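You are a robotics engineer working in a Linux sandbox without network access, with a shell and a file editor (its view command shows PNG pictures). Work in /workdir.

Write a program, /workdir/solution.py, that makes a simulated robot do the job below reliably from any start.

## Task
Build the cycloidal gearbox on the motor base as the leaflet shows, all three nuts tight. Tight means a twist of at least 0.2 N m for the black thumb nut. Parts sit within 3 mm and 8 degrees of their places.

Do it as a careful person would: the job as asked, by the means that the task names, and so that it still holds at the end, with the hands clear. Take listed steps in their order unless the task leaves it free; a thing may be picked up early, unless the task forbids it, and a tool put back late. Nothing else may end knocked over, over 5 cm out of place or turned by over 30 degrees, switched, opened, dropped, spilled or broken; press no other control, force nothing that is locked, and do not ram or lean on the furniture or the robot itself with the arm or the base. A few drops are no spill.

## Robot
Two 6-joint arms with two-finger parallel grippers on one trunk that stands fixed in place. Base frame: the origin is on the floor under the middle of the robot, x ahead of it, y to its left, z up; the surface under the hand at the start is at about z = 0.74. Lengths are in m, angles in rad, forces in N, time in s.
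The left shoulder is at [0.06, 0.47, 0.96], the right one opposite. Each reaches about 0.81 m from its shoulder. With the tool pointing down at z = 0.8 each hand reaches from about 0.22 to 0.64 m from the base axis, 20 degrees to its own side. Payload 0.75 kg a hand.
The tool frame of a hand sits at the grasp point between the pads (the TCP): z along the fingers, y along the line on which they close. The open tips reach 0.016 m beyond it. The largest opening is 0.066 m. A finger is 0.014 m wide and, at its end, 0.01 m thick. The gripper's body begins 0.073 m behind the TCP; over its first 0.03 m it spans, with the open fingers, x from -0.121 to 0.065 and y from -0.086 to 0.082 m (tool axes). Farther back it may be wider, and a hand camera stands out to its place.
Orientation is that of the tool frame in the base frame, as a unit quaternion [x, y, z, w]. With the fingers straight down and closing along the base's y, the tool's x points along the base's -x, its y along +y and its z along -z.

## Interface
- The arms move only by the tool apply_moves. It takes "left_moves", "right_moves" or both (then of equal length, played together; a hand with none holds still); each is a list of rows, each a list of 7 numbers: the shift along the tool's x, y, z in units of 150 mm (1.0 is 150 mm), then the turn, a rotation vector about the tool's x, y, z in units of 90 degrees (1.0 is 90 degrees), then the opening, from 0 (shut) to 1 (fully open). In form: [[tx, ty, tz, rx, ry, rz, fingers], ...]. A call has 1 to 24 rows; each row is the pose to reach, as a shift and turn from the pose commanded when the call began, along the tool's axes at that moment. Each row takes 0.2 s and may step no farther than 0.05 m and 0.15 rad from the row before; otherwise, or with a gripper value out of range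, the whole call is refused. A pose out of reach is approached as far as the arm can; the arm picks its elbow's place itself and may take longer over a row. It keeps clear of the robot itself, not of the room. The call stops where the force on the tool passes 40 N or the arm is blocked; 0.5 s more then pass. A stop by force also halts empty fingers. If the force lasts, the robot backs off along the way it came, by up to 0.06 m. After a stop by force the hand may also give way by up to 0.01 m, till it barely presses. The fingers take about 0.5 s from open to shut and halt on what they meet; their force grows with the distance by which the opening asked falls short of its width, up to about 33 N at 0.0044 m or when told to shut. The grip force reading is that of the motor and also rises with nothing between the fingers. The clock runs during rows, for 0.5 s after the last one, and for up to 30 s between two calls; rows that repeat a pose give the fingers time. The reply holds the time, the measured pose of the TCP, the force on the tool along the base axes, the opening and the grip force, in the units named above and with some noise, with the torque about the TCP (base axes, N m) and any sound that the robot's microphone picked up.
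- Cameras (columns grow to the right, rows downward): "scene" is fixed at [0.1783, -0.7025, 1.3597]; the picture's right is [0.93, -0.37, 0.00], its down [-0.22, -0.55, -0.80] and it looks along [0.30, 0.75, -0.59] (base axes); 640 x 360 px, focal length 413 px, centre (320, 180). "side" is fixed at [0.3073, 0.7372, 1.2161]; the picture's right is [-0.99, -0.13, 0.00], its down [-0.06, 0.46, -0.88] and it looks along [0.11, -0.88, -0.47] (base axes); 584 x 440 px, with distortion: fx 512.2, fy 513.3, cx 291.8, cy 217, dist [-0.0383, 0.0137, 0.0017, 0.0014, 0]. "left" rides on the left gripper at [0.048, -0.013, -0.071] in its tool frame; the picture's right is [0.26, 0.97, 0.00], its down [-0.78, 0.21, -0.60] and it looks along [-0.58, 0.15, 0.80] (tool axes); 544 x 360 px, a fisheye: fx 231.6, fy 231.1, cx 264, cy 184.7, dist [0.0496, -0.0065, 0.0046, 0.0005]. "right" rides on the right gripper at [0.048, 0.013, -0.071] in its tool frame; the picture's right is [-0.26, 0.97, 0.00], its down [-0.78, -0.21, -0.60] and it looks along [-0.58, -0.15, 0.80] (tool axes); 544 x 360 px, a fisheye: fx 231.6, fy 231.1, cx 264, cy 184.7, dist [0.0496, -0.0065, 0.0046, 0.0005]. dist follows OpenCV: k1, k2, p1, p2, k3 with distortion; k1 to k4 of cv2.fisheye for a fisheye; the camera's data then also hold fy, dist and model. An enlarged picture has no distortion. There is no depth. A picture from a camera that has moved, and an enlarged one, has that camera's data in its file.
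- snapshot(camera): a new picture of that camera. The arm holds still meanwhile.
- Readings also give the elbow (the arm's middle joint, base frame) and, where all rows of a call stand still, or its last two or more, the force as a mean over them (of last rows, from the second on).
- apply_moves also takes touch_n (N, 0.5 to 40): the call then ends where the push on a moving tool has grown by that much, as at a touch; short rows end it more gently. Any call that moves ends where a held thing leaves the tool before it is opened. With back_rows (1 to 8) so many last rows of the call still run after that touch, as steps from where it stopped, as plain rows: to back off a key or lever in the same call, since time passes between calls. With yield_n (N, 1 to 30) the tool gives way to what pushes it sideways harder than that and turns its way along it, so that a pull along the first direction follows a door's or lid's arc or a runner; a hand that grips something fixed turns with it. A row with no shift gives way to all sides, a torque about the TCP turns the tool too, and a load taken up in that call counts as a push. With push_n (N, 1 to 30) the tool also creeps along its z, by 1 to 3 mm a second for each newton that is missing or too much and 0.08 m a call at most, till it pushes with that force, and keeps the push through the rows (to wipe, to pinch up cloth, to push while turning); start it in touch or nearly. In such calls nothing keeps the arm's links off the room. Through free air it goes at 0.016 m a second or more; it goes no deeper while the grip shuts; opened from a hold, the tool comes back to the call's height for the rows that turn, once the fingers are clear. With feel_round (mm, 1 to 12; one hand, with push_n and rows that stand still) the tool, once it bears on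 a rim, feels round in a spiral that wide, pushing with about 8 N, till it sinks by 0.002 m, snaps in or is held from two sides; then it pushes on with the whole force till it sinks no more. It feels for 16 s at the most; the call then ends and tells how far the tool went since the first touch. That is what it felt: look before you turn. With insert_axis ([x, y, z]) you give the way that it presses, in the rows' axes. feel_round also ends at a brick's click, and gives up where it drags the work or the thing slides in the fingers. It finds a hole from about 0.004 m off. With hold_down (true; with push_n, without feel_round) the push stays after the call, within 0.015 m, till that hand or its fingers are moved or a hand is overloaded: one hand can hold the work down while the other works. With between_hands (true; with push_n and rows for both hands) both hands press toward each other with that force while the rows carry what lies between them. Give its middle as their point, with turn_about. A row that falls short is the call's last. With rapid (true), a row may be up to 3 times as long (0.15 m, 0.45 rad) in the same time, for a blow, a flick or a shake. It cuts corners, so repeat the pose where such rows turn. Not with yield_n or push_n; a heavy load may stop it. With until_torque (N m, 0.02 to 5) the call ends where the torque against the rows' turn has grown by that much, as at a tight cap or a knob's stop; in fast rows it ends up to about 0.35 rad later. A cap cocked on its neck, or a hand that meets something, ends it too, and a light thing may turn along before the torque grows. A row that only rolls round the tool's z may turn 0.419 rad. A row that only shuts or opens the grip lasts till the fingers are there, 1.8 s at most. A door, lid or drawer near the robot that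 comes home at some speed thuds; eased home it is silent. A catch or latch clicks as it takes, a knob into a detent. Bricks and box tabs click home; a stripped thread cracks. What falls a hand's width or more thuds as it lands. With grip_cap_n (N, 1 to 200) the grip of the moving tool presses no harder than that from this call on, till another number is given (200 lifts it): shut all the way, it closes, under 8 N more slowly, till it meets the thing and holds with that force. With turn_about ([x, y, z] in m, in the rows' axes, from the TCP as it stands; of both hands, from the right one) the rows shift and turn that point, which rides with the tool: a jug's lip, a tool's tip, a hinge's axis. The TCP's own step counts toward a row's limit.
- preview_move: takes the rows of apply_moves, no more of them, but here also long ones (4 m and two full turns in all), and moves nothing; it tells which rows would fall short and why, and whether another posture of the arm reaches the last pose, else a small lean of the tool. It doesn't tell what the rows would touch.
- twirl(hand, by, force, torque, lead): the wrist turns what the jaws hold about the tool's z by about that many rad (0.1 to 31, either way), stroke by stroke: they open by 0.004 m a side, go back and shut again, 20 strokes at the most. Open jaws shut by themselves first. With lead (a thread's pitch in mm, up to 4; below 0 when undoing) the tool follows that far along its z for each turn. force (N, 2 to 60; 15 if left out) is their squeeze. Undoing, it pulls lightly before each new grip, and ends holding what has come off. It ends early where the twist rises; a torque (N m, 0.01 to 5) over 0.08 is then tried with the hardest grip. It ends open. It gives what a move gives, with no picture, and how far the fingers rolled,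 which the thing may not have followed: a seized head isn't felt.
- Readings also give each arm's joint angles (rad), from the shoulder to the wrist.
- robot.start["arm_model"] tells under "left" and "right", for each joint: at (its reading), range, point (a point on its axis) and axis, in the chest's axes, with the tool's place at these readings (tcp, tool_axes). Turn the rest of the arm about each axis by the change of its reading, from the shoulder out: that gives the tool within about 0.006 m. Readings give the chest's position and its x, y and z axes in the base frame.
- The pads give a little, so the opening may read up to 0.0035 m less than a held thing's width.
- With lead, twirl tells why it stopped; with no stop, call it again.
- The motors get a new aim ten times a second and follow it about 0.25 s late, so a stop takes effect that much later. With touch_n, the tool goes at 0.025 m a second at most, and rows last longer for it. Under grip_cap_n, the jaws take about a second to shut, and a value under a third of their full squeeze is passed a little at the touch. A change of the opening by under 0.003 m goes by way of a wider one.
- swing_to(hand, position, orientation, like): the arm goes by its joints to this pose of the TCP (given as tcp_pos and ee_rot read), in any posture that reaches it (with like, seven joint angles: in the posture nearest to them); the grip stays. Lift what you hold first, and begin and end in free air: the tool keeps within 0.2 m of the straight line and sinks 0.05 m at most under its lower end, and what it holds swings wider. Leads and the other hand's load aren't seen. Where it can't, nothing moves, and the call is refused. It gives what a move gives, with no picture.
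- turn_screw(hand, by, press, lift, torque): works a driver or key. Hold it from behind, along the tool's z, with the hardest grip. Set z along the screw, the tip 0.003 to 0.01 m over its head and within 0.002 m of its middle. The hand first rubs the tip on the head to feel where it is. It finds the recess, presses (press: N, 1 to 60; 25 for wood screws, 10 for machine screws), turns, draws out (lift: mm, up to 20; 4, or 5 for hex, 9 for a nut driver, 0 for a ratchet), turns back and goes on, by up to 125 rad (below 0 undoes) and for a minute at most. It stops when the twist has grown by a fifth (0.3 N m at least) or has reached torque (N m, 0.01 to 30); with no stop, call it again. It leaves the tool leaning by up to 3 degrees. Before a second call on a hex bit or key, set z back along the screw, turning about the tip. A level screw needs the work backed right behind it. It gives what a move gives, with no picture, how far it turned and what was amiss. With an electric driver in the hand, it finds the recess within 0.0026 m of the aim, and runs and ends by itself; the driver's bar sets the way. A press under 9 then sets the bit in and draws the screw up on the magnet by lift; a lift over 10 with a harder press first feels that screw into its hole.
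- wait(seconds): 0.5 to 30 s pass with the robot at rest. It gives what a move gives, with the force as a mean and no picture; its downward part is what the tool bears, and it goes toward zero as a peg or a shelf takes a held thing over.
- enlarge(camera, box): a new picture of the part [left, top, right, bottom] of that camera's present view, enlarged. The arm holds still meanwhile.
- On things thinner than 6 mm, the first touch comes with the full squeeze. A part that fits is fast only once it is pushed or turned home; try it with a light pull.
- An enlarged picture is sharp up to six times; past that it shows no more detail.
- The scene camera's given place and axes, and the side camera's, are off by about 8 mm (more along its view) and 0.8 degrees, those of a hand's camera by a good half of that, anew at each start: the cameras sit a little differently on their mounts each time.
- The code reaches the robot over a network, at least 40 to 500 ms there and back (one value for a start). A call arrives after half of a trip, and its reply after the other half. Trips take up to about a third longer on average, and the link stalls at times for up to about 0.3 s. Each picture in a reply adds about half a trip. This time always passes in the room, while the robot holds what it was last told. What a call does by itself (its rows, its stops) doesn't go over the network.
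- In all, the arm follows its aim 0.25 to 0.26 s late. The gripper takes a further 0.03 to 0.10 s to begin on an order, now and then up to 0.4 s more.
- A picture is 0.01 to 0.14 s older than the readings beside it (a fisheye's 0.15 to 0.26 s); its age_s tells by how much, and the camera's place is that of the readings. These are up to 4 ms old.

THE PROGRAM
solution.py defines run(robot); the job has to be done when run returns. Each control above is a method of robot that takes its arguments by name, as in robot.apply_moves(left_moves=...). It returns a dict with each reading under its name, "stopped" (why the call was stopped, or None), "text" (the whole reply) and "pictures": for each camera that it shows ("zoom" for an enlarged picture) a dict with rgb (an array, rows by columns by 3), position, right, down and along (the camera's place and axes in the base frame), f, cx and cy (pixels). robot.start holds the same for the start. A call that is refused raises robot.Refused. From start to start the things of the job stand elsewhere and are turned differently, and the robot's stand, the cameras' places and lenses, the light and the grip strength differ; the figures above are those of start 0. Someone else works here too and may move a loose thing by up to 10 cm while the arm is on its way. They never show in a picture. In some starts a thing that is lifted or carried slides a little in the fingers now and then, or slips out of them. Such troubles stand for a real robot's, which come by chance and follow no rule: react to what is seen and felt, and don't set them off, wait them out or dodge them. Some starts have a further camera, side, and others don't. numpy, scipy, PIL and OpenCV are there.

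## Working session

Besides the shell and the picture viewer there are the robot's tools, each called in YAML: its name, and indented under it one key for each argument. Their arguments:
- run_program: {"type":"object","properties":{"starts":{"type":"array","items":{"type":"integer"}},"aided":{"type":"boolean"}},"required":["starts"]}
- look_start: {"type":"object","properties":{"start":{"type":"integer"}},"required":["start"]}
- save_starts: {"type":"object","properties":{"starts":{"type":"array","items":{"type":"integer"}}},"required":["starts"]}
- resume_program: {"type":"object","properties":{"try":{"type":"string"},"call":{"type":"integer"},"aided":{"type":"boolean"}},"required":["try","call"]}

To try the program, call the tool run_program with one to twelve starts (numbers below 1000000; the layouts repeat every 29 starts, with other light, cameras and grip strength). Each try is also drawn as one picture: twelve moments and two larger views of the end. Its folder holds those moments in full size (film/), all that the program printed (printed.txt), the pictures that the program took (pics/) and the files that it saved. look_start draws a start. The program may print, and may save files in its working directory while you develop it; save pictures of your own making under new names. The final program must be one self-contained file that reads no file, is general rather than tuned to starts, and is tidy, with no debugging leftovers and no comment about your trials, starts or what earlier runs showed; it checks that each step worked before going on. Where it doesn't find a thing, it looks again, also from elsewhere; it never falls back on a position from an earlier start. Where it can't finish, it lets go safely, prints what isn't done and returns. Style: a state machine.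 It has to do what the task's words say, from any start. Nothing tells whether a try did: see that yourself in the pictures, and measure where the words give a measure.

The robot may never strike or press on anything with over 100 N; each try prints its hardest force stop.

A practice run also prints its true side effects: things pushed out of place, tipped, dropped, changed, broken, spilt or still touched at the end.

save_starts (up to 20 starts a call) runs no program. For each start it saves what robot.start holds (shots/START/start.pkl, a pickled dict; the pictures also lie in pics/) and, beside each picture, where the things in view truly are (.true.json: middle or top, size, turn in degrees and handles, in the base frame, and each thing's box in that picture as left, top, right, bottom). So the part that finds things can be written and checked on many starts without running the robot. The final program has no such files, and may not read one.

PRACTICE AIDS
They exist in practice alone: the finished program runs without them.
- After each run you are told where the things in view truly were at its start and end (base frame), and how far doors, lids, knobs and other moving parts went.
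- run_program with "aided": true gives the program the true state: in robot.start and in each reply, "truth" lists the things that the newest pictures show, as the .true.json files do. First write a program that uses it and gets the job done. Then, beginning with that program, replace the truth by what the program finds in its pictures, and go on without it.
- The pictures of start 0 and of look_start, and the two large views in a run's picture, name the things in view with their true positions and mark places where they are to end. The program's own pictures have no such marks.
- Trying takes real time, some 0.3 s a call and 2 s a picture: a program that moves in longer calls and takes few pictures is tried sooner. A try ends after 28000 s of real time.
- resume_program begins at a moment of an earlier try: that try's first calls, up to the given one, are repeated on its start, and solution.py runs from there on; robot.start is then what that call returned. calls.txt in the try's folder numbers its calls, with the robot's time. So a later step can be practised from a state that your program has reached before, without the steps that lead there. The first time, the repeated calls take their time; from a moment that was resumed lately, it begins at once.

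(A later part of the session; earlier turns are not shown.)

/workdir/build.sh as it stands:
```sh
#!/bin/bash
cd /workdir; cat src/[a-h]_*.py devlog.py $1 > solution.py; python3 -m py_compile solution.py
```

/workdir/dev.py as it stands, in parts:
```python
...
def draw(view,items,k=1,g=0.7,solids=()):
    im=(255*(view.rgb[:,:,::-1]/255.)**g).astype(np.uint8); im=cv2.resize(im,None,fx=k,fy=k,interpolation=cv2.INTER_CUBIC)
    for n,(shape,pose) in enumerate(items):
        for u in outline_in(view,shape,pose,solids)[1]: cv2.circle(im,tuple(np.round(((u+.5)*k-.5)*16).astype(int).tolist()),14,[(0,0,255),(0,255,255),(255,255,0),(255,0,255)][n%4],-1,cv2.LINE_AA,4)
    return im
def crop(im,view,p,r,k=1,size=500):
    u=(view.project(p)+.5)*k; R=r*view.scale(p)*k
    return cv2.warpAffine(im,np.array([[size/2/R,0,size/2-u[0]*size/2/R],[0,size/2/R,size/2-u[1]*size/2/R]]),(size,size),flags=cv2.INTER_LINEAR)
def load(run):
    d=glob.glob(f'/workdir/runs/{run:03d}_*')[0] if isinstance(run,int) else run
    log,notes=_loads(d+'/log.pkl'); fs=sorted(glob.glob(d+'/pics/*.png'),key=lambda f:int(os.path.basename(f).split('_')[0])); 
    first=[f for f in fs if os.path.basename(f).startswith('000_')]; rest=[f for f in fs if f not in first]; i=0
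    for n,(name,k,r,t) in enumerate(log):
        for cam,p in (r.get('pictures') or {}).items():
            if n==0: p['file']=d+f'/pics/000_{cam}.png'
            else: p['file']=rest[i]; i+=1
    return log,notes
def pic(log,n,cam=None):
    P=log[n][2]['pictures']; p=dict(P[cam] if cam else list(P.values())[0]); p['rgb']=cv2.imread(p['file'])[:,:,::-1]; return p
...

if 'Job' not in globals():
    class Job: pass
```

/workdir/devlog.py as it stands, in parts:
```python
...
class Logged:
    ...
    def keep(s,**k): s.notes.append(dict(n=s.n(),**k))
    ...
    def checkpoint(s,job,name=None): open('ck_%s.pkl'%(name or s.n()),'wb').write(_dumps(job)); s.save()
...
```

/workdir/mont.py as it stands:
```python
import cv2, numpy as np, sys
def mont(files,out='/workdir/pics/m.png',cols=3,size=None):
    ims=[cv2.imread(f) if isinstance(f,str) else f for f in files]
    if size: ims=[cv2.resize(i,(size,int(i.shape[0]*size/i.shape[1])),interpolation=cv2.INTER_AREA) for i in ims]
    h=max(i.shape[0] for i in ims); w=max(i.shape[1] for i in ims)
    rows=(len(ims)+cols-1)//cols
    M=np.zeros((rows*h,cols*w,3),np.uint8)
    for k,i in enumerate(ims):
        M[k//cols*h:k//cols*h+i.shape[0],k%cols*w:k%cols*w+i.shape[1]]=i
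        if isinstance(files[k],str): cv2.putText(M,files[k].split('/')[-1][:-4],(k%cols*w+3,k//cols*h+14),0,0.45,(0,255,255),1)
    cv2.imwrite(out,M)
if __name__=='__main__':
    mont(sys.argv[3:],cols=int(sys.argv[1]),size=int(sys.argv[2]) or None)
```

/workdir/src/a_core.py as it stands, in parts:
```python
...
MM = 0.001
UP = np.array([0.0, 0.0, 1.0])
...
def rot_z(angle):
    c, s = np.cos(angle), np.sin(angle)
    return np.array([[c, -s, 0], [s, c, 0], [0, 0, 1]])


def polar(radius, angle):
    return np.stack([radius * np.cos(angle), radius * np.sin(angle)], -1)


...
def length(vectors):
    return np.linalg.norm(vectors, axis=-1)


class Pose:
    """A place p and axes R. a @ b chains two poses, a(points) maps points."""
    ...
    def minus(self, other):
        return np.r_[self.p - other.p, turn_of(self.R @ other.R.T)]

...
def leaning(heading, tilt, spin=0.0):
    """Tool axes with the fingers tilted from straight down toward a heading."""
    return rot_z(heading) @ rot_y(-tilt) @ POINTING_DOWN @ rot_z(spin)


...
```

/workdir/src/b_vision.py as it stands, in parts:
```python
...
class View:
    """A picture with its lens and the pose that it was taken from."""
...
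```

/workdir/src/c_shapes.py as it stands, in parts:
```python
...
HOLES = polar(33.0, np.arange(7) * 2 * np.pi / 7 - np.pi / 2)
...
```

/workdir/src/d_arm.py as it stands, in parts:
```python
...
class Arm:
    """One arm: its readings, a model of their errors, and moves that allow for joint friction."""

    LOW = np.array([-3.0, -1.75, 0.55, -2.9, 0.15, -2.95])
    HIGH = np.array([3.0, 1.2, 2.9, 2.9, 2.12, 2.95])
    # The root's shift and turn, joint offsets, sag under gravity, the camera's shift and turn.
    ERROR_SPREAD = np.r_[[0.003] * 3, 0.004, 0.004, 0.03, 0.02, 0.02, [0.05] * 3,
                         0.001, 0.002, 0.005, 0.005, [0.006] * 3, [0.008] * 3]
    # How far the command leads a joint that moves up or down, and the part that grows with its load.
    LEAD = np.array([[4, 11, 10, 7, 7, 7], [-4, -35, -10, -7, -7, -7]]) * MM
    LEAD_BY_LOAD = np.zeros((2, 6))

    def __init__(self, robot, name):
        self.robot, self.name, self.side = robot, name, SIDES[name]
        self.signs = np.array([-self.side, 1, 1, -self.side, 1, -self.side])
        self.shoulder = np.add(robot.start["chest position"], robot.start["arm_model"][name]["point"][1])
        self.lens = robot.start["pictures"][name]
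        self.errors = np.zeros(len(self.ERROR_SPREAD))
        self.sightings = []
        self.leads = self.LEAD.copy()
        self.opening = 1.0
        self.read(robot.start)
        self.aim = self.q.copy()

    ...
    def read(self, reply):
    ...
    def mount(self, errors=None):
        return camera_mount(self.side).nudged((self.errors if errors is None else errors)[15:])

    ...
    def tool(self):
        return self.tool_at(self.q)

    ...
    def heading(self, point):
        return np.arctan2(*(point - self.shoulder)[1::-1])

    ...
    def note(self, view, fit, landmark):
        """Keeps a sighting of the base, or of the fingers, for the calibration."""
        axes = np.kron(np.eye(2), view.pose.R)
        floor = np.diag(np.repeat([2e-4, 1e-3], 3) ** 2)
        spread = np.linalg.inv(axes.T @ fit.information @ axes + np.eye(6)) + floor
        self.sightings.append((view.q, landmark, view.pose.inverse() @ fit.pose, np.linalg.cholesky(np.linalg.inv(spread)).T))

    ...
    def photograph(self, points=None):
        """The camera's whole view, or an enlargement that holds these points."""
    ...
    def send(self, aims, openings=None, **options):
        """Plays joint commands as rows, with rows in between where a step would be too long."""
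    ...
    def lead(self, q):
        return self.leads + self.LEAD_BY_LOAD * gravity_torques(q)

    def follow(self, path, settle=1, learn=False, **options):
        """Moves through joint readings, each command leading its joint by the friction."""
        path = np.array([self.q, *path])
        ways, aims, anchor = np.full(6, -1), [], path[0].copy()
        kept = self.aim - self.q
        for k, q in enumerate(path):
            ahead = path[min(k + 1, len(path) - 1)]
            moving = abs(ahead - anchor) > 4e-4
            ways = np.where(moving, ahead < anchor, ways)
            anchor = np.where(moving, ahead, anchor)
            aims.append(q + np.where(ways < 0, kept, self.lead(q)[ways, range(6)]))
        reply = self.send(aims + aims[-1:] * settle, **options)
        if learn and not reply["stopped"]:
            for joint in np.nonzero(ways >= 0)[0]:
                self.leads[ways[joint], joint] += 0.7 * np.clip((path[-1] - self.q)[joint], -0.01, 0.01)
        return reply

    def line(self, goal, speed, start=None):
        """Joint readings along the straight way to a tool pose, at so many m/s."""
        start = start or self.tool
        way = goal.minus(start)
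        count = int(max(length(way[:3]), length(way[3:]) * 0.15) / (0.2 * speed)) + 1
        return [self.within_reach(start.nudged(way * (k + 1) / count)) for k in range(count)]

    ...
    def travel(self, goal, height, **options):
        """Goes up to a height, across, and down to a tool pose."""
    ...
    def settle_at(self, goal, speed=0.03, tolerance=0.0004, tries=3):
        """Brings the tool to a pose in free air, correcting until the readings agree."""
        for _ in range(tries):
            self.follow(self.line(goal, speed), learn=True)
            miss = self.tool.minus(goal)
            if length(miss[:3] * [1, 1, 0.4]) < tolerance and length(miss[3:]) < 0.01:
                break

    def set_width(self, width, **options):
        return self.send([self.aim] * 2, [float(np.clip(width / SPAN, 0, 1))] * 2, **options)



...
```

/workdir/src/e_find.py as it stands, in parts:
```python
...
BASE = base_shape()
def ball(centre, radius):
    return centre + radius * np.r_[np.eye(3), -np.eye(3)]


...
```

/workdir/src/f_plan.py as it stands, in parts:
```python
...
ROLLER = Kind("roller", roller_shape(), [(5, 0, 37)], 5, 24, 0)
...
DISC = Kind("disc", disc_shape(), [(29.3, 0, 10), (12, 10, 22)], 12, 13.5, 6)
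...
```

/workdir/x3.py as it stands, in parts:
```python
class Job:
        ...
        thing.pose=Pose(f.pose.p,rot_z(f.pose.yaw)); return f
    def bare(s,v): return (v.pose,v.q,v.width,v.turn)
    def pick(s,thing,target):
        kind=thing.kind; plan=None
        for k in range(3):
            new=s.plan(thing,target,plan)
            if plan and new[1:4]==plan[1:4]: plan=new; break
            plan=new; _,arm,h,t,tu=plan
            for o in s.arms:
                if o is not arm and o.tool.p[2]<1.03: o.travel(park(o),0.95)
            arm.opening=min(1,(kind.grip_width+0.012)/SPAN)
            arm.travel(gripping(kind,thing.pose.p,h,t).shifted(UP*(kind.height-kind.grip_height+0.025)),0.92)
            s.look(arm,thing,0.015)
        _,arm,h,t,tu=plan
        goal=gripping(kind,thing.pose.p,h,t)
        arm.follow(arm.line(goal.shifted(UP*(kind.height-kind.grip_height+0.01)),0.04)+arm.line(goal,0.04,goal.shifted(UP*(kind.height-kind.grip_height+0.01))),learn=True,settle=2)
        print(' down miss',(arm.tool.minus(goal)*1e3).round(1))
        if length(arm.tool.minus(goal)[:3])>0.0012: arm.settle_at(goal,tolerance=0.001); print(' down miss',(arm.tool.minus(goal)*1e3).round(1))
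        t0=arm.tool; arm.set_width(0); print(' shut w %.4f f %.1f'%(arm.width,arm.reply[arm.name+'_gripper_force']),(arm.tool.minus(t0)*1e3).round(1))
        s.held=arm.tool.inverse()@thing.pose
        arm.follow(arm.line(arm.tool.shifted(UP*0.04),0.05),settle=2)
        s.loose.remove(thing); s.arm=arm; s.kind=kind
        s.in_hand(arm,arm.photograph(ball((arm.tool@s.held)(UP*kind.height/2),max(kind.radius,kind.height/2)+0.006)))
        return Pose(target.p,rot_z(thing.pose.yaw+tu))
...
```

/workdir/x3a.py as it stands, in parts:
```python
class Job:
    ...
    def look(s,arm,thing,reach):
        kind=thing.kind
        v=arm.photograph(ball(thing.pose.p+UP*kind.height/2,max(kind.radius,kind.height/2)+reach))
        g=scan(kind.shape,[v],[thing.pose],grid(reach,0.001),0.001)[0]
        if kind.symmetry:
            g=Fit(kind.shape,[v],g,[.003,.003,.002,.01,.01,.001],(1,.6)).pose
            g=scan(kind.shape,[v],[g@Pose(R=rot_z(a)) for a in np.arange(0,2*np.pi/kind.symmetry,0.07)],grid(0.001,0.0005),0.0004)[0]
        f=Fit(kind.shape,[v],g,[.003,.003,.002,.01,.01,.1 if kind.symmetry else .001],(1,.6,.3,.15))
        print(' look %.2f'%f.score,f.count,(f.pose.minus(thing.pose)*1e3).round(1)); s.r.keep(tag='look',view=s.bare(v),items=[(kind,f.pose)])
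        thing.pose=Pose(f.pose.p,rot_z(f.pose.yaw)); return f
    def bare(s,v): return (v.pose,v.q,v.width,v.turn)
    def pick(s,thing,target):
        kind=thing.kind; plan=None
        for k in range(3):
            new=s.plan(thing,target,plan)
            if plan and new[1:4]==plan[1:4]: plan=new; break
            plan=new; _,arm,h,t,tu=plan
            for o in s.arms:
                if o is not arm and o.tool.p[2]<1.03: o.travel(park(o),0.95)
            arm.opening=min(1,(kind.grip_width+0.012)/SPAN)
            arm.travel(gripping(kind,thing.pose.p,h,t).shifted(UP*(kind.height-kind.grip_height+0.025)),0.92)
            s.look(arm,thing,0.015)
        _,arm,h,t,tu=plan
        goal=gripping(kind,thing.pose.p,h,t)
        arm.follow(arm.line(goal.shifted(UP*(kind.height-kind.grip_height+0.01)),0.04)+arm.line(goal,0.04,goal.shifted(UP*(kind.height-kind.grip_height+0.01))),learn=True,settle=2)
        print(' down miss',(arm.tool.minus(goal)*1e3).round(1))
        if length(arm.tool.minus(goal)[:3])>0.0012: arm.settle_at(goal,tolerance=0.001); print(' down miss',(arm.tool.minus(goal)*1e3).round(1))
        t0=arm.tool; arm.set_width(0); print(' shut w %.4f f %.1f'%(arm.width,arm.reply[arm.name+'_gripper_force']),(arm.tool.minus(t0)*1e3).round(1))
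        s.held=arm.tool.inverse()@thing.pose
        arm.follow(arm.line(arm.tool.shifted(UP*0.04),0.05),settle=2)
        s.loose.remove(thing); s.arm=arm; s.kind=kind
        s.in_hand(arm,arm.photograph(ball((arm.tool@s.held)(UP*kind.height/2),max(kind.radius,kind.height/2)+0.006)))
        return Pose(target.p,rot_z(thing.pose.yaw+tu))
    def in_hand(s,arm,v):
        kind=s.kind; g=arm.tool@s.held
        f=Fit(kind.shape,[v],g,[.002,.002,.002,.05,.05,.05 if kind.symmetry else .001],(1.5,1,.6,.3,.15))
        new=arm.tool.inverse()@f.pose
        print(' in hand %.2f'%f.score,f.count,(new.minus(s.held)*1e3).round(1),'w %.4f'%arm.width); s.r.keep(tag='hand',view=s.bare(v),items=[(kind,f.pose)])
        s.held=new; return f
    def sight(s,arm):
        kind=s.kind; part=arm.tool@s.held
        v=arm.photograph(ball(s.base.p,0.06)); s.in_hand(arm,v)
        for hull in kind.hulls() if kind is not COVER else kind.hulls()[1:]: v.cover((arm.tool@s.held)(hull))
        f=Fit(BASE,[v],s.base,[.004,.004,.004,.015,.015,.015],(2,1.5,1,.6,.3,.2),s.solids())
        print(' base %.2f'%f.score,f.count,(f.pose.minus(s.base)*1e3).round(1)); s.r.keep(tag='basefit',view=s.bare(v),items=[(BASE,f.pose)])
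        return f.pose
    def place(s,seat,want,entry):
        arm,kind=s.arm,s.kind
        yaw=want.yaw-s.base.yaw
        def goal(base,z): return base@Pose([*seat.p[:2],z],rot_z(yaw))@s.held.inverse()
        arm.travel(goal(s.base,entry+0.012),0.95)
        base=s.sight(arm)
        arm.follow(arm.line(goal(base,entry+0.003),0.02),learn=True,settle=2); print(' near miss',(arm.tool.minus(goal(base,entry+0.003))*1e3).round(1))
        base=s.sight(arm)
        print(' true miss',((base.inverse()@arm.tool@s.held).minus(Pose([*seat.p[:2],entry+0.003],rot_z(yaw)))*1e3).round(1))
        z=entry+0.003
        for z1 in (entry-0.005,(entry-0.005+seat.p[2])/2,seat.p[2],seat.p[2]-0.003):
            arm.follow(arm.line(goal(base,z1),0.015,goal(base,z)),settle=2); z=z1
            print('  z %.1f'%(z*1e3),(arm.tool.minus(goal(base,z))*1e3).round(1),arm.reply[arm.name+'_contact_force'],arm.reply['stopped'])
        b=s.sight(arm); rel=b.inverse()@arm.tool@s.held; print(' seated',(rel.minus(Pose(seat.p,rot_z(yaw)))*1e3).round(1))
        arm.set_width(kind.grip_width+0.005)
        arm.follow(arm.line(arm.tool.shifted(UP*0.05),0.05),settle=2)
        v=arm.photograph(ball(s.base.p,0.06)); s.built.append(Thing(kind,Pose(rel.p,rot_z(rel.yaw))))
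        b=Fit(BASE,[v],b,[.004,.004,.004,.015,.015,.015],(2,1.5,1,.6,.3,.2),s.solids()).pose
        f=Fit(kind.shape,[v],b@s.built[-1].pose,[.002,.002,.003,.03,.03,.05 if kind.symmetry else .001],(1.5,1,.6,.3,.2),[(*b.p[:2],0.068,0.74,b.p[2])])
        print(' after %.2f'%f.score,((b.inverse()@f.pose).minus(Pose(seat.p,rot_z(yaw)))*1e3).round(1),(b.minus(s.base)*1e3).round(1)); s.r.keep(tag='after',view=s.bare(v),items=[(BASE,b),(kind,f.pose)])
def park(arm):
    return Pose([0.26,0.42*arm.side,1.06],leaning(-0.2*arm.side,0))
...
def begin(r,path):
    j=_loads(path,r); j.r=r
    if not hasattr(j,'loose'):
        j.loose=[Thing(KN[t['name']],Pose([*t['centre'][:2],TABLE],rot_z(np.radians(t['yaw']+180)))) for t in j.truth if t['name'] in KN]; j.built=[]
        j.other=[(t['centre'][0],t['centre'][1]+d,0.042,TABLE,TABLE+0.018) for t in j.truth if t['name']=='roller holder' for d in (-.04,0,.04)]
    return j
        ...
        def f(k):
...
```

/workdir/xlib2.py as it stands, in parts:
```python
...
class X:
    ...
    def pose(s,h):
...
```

```bash
cd /workdir && python3 - <<'E'
s=open('src/d_arm.py').read()
s=s.replace('''    LEAD = np.array([[4, 11, 10, 7, 7, 7], [-4, -35, -10, -7, -7, -7]]) * MM
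    LEAD_BY_LOAD = np.zeros((2, 6))''','''    LEAD = np.array([[2, -1, 0, 3, 2, 3], [-2, -14, 0, -3, -5, -3]]) * MM
    LEAD_BY_LOAD = np.array([[0, -0.5, 0, 0, 0, 0], [0, -3.5, -3.0, 0, 0, 0]]) * MM''')
s=s.replace("        self.leads = self.LEAD.copy()\n","").replace("return self.leads + self.LEAD_BY_LOAD","return self.LEAD + self.LEAD_BY_LOAD")
s=s.replace("def follow(self, path, settle=1, learn=False, **options):","def follow(self, path, settle=1, **options):")
a=s.index("        reply = self.send(aims + aims[-1:] * settle"); b=s.index("    def line(")
s=s[:a]+"        return self.send(aims + aims[-1:] * settle, **options)\n\n"+s[b:]
s=s.replace(", learn=True)",")")
open('src/d_arm.py','w').write(s)
s=open('dev.py').read()
s=s.replace("if 'Job' not in","""def noted(run,tags=None):
    log,notes=load(run); out=[]
    for n in notes:
        if 'view' in n and (tags is None or n['tag'] in tags):
            k=n['n']
            while not log[k][2].get('pictures'): k-=1
            v=View(pic(log,k),n['view'][0]); v.q,v.width,v.turn=n['view'][1:4]; v.note=n; v.call=k
            if len(n['view'])>4: v.covered=cv2.imdecode(n['view'][4],0)
            out.append(v)
    return out
def shot(v,size=400,items=None,r=None,k=2):
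    items=items or [(getattr(s,'shape',s),p) for s,p in v.note['items']]
    kind,p=v.note['items'][-1]; h=getattr(kind,'height',0); r=r or max(getattr(kind,'radius',.068),h/2)*1.25
    im=crop(draw(v,items,k),v,p(UP*h/2),r,k,size); cv2.putText(im,'%d %s'%(v.call,v.note['tag']),(2,12),0,.45,(0,255,255)); return im
if 'Job' not in""")
s=s.replace("if n==0: p['file']=d+f'/pics/000_{cam}.png'","if n==0: p['file']=d+f'/pics/000_{cam}.png'")
open('dev.py','w').write(s)
E
sed -i 's/learn=True,//g; s/def bare(s,v): return (v.pose,v.q,v.width,v.turn)/def bare(s,v): return (v.pose,v.q,v.width,v.turn,cv2.imencode(".png",v.covered)[1])/' x3.py
ls runs/011_start0/pics | head -8; cat > h6.py <<'E'
from dev import *
V=noted(11,('look','hand','after'))
V=[V[i] for i in (0,1,4,5,6,7,10,11,12,13,16,17)]
mont([shot(v) for v in V],'/tmp/a.png',4)
E
python3 h6.py
```

```text
060_scene.json
060_scene.png
064_zoom.json
064_zoom.png
073_zoom.json
073_zoom.png
077_zoom.json
077_zoom.png
```

View /tmp/a.png

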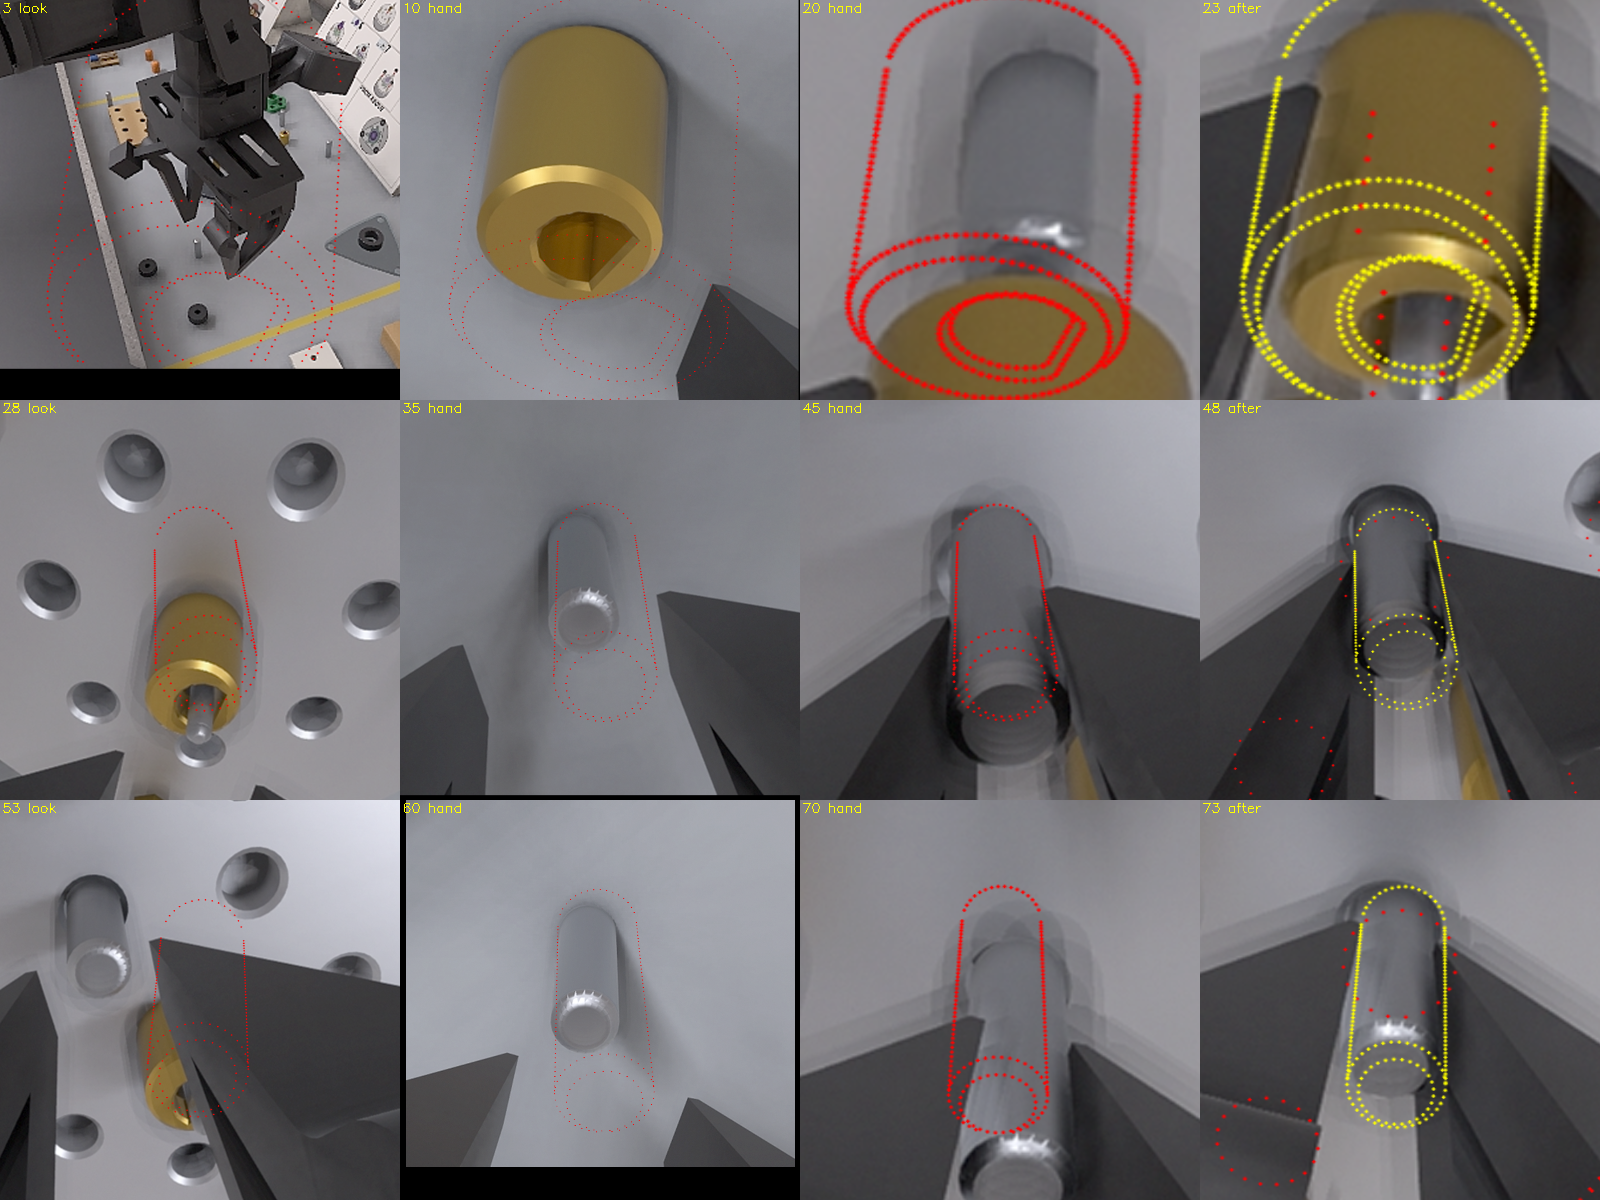

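```bash
cd /workdir && python3 - <<'E'
s=open('dev.py').read()
s=s.replace("rest=[f for f in fs if f not in first]; i=0","rest=fs[len(fs)-sum(len(l[2].get('pictures') or {}) for l in log[1:]):]; i=0")
open('dev.py','w').write(s)
E
python3 h6.py
```

```text
(no output)
```

View /tmp/a.png

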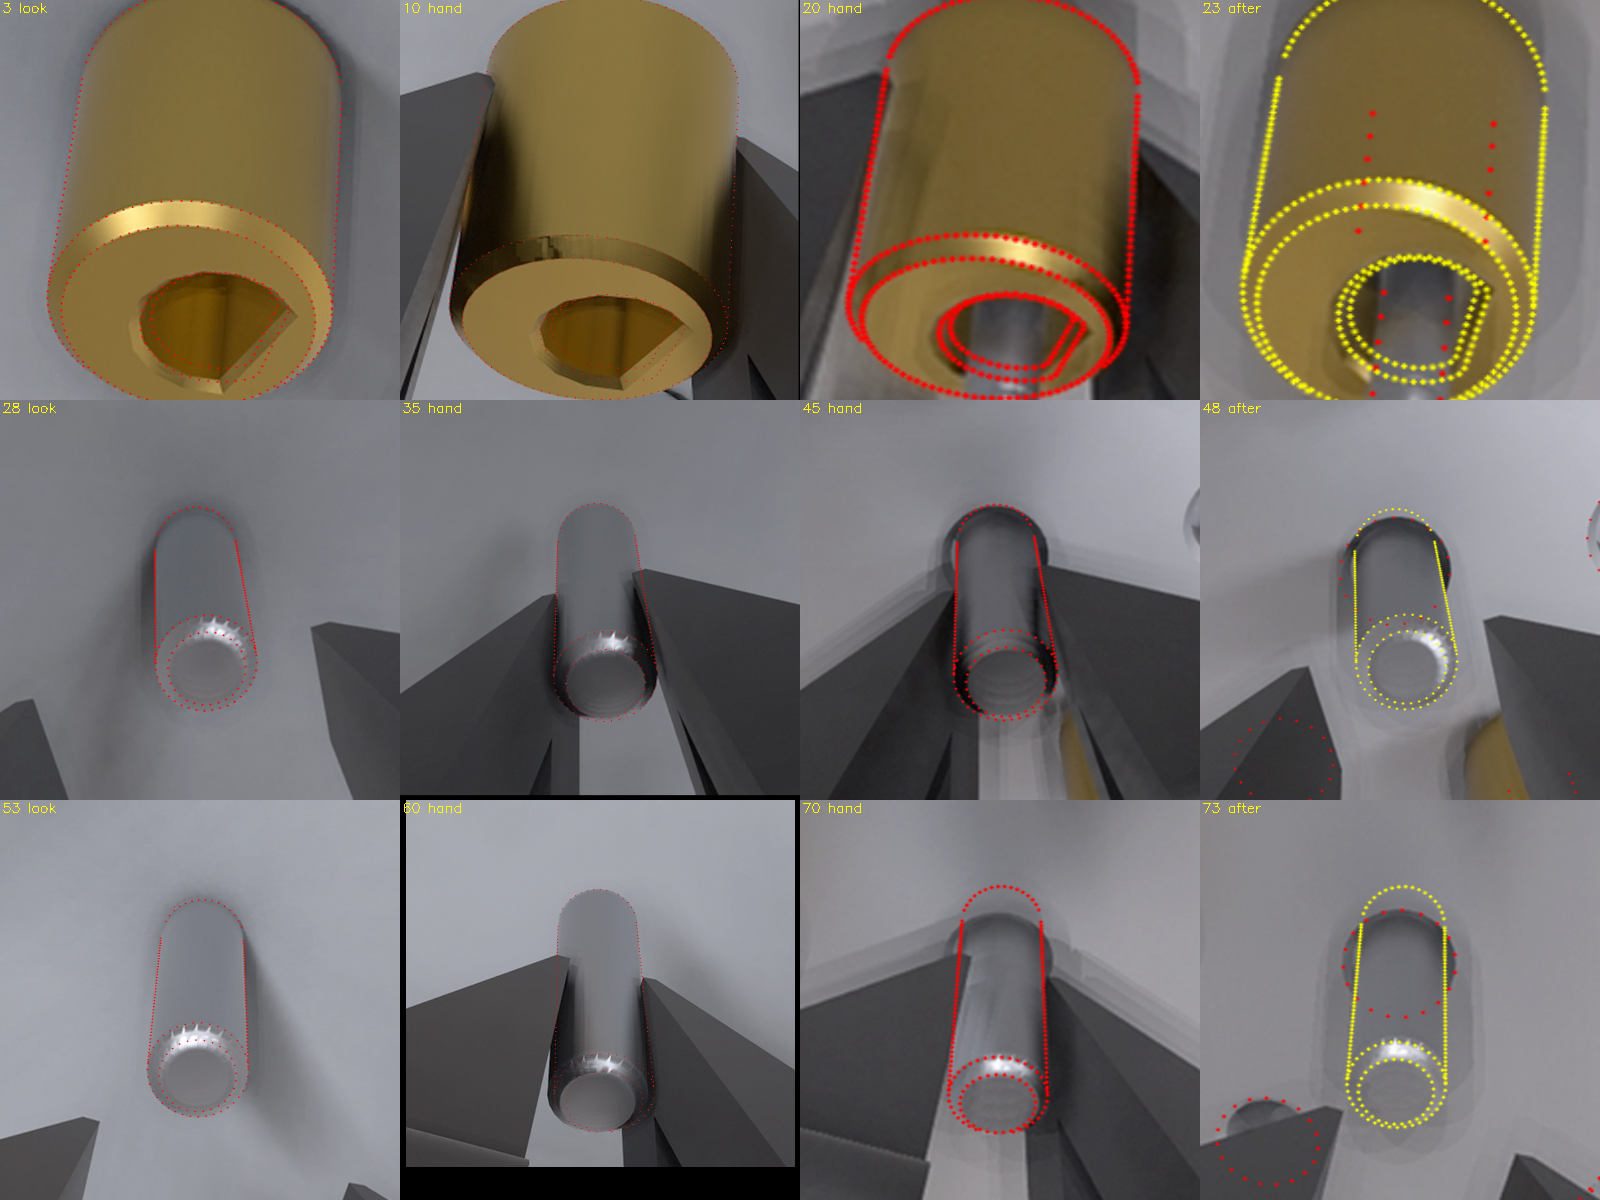

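```bash
cd /workdir && python3 - <<'E'
s=open('x3.py').read()
s=s.replace("""        for z1 in (entry-0.005,(entry-0.005+seat.p[2])/2,seat.p[2],seat.p[2]-0.003):
            arm.follow(arm.line(goal(base,z1),0.015,goal(base,z)),settle=2); z=z1
            print('  z %.1f'%(z*1e3),(arm.tool.minus(goal(base,z))*1e3).round(1),arm.reply[arm.name+'_contact_force'],arm.reply['stopped'])
""","""        for z1 in stops:
            arm.follow(arm.line(goal(base,z1),0.015,goal(base,z)),settle=2); z=z1
            m=arm.tool.minus(goal(base,z))
            print('  z %.1f'%(z*1e3),(m*1e3).round(1),arm.reply[arm.name+'_contact_force'],arm.reply['stopped'])
            if m[2]>0.006: print('  BLOCKED'); break
""").replace("def place(s,seat,want,entry):","def place(s,seat,want,entry,stops):")
s=s.replace("""        if length(arm.tool.minus(goal)[:3])>0.0012: arm.settle_at(goal,tolerance=0.001); print(' down miss',(arm.tool.minus(goal)*1e3).round(1))
""","").replace("t0=arm.tool; arm.set_width(0); print(' shut w %.4f f %.1f'%(arm.width,arm.reply[arm.name+'_gripper_force']),(arm.tool.minus(t0)*1e3).round(1))","arm.set_width(0)")
s=s.replace("def park(arm)","""    def tour(s,tag,target=None,radius=0.07,dist=0.17):
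        for arm in s.arms:
            for o in s.arms:
                if o is not arm and o.tool.p[2]<1.03: o.travel(park(o),0.95)
            arm.opening=1.0
            t=s.base.p+UP*0.015 if target is None else target
            if length((t-arm.shoulder)[:2])>0.66: continue
            for spin,el in ((-1.2,0.5),(0,0.9),(1.2,0.5)):
                h=arm.heading(t)+spin; arm.travel(gaze(arm,t+dist*np.r_[-np.sin(el)*polar(1,h),np.cos(el)],t),0.92)
                v=arm.photograph(ball(t,radius)); s.r.keep(tag=tag,view=s.bare(v),items=[(BASE,s.base)],built=list(s.built),h=arm.name)
def gaze(arm, eye, target, lower=0.0):
    ray=np.subtract(target,eye); gap=np.array([0,0,0.03])-arm.mount().p
    tilt=np.arctan2(length(ray[:2]),-ray[2])-np.arctan2(-gap[0],gap[2])+lower
    level=leaning(0,tilt)@gap
    axes=leaning(np.arctan2(ray[1],ray[0])-np.arctan2(level[1],max(level[0],0.04)),tilt)
    return Pose(eye-axes@arm.mount().p,axes)
def park(arm)""")
s=s.replace("        print(' in hand","        if verbose: print(' in hand").replace("def in_hand(s,arm,v):","def in_hand(s,arm,v,verbose=True):").replace("s.in_hand(arm,v)\n","s.in_hand(arm,v,False)\n").replace("        print(' base %.2f'%f.score,f.count,(f.pose.minus(s.base)*1e3).round(1)); s.r.keep","        s.r.keep").replace("; print(' near miss',(arm.tool.minus(goal(base,entry+0.003))*1e3).round(1))","")
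open('x3.py','w').write(s)
E
ls runs/011_start0; tail -1 runs/011_start0/calls.txt; cat x3.py > x3a.py; cat >> x3a.py <<'E'
def main(r):
    j=begin(r,'/workdir/runs/011_start0/ck_73.pkl')
    for k in (1,2,4,5,6):
        t=[t for t in j.loose if t.kind is ROLLER][0]; seat=Pose([*HOLES[k]*MM,-0.011])
        j.place(seat,j.pick(t,j.base@seat),0.0,[-0.013]); r.checkpoint(j)
    j.tour('rollers'); r.checkpoint(j)
    t=[t for t in j.loose if t.kind is DISC][0]; seat=Pose([0,-0.002,0.0],rot_z(0))
    j.place(seat,j.pick(t,j.base@seat),0.031,[0.018,0.008,-0.003]); j.tour('disc'); r.checkpoint(j)
E
./build.sh x3a.py
```

```text
calls.txt
ck_23.pkl
ck_48.pkl
ck_73.pkl
film
film.png
log.pkl
pics
printed.txt
solution.py
119 209.6 s enlarge
```

```bash
cd /workdir && ls && ls runs && wc -l src/*.py x3.py x3a.py x2.py devlog.py dev.py && cat build.sh
```

```text
D5.pkl
__pycache__
b1.py
build.sh
cal0.pkl
cal8.pkl
dev.py
devlog.py
fit0.py
fr.pkl
fr.py
g1.py
g2.py
g3.py
g4.py
g5.py
g6.py
g7.py
h1.py
h2.py
h3.py
h4.py
h5.py
h6.py
kin.py
lay.py
mont.py
old
pics
ps5.pkl
runs
shots
solution.py
src
start0
t2.py
t3.py
vis0.py
x1.py
x2.py
x3.py
x3a.py
xlib2.py
001_start0
003_start3
004_start0
005_start0
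006_start0
007_start0
008_start0
008_start1
008_start13
008_start15
008_start2
008_start5
009_start0
009_start1
009_start3
009_start9
010_start0
010_start1
010_start3
011_start0
012_start0
013_start0
014_start0
015_start0
016_start0
  145 src/a_core.py
  242 src/b_vision.py
  102 src/c_shapes.py
  220 src/d_arm.py
   48 src/e_find.py
  121 src/f_plan.py
  113 x3.py
  121 x3a.py
   45 x2.py
   45 devlog.py
   42 dev.py
 1244 total
#!/bin/bash
cd /workdir; cat src/[a-h]_*.py devlog.py $1 > solution.py; python3 -m py_compile solution.py
```

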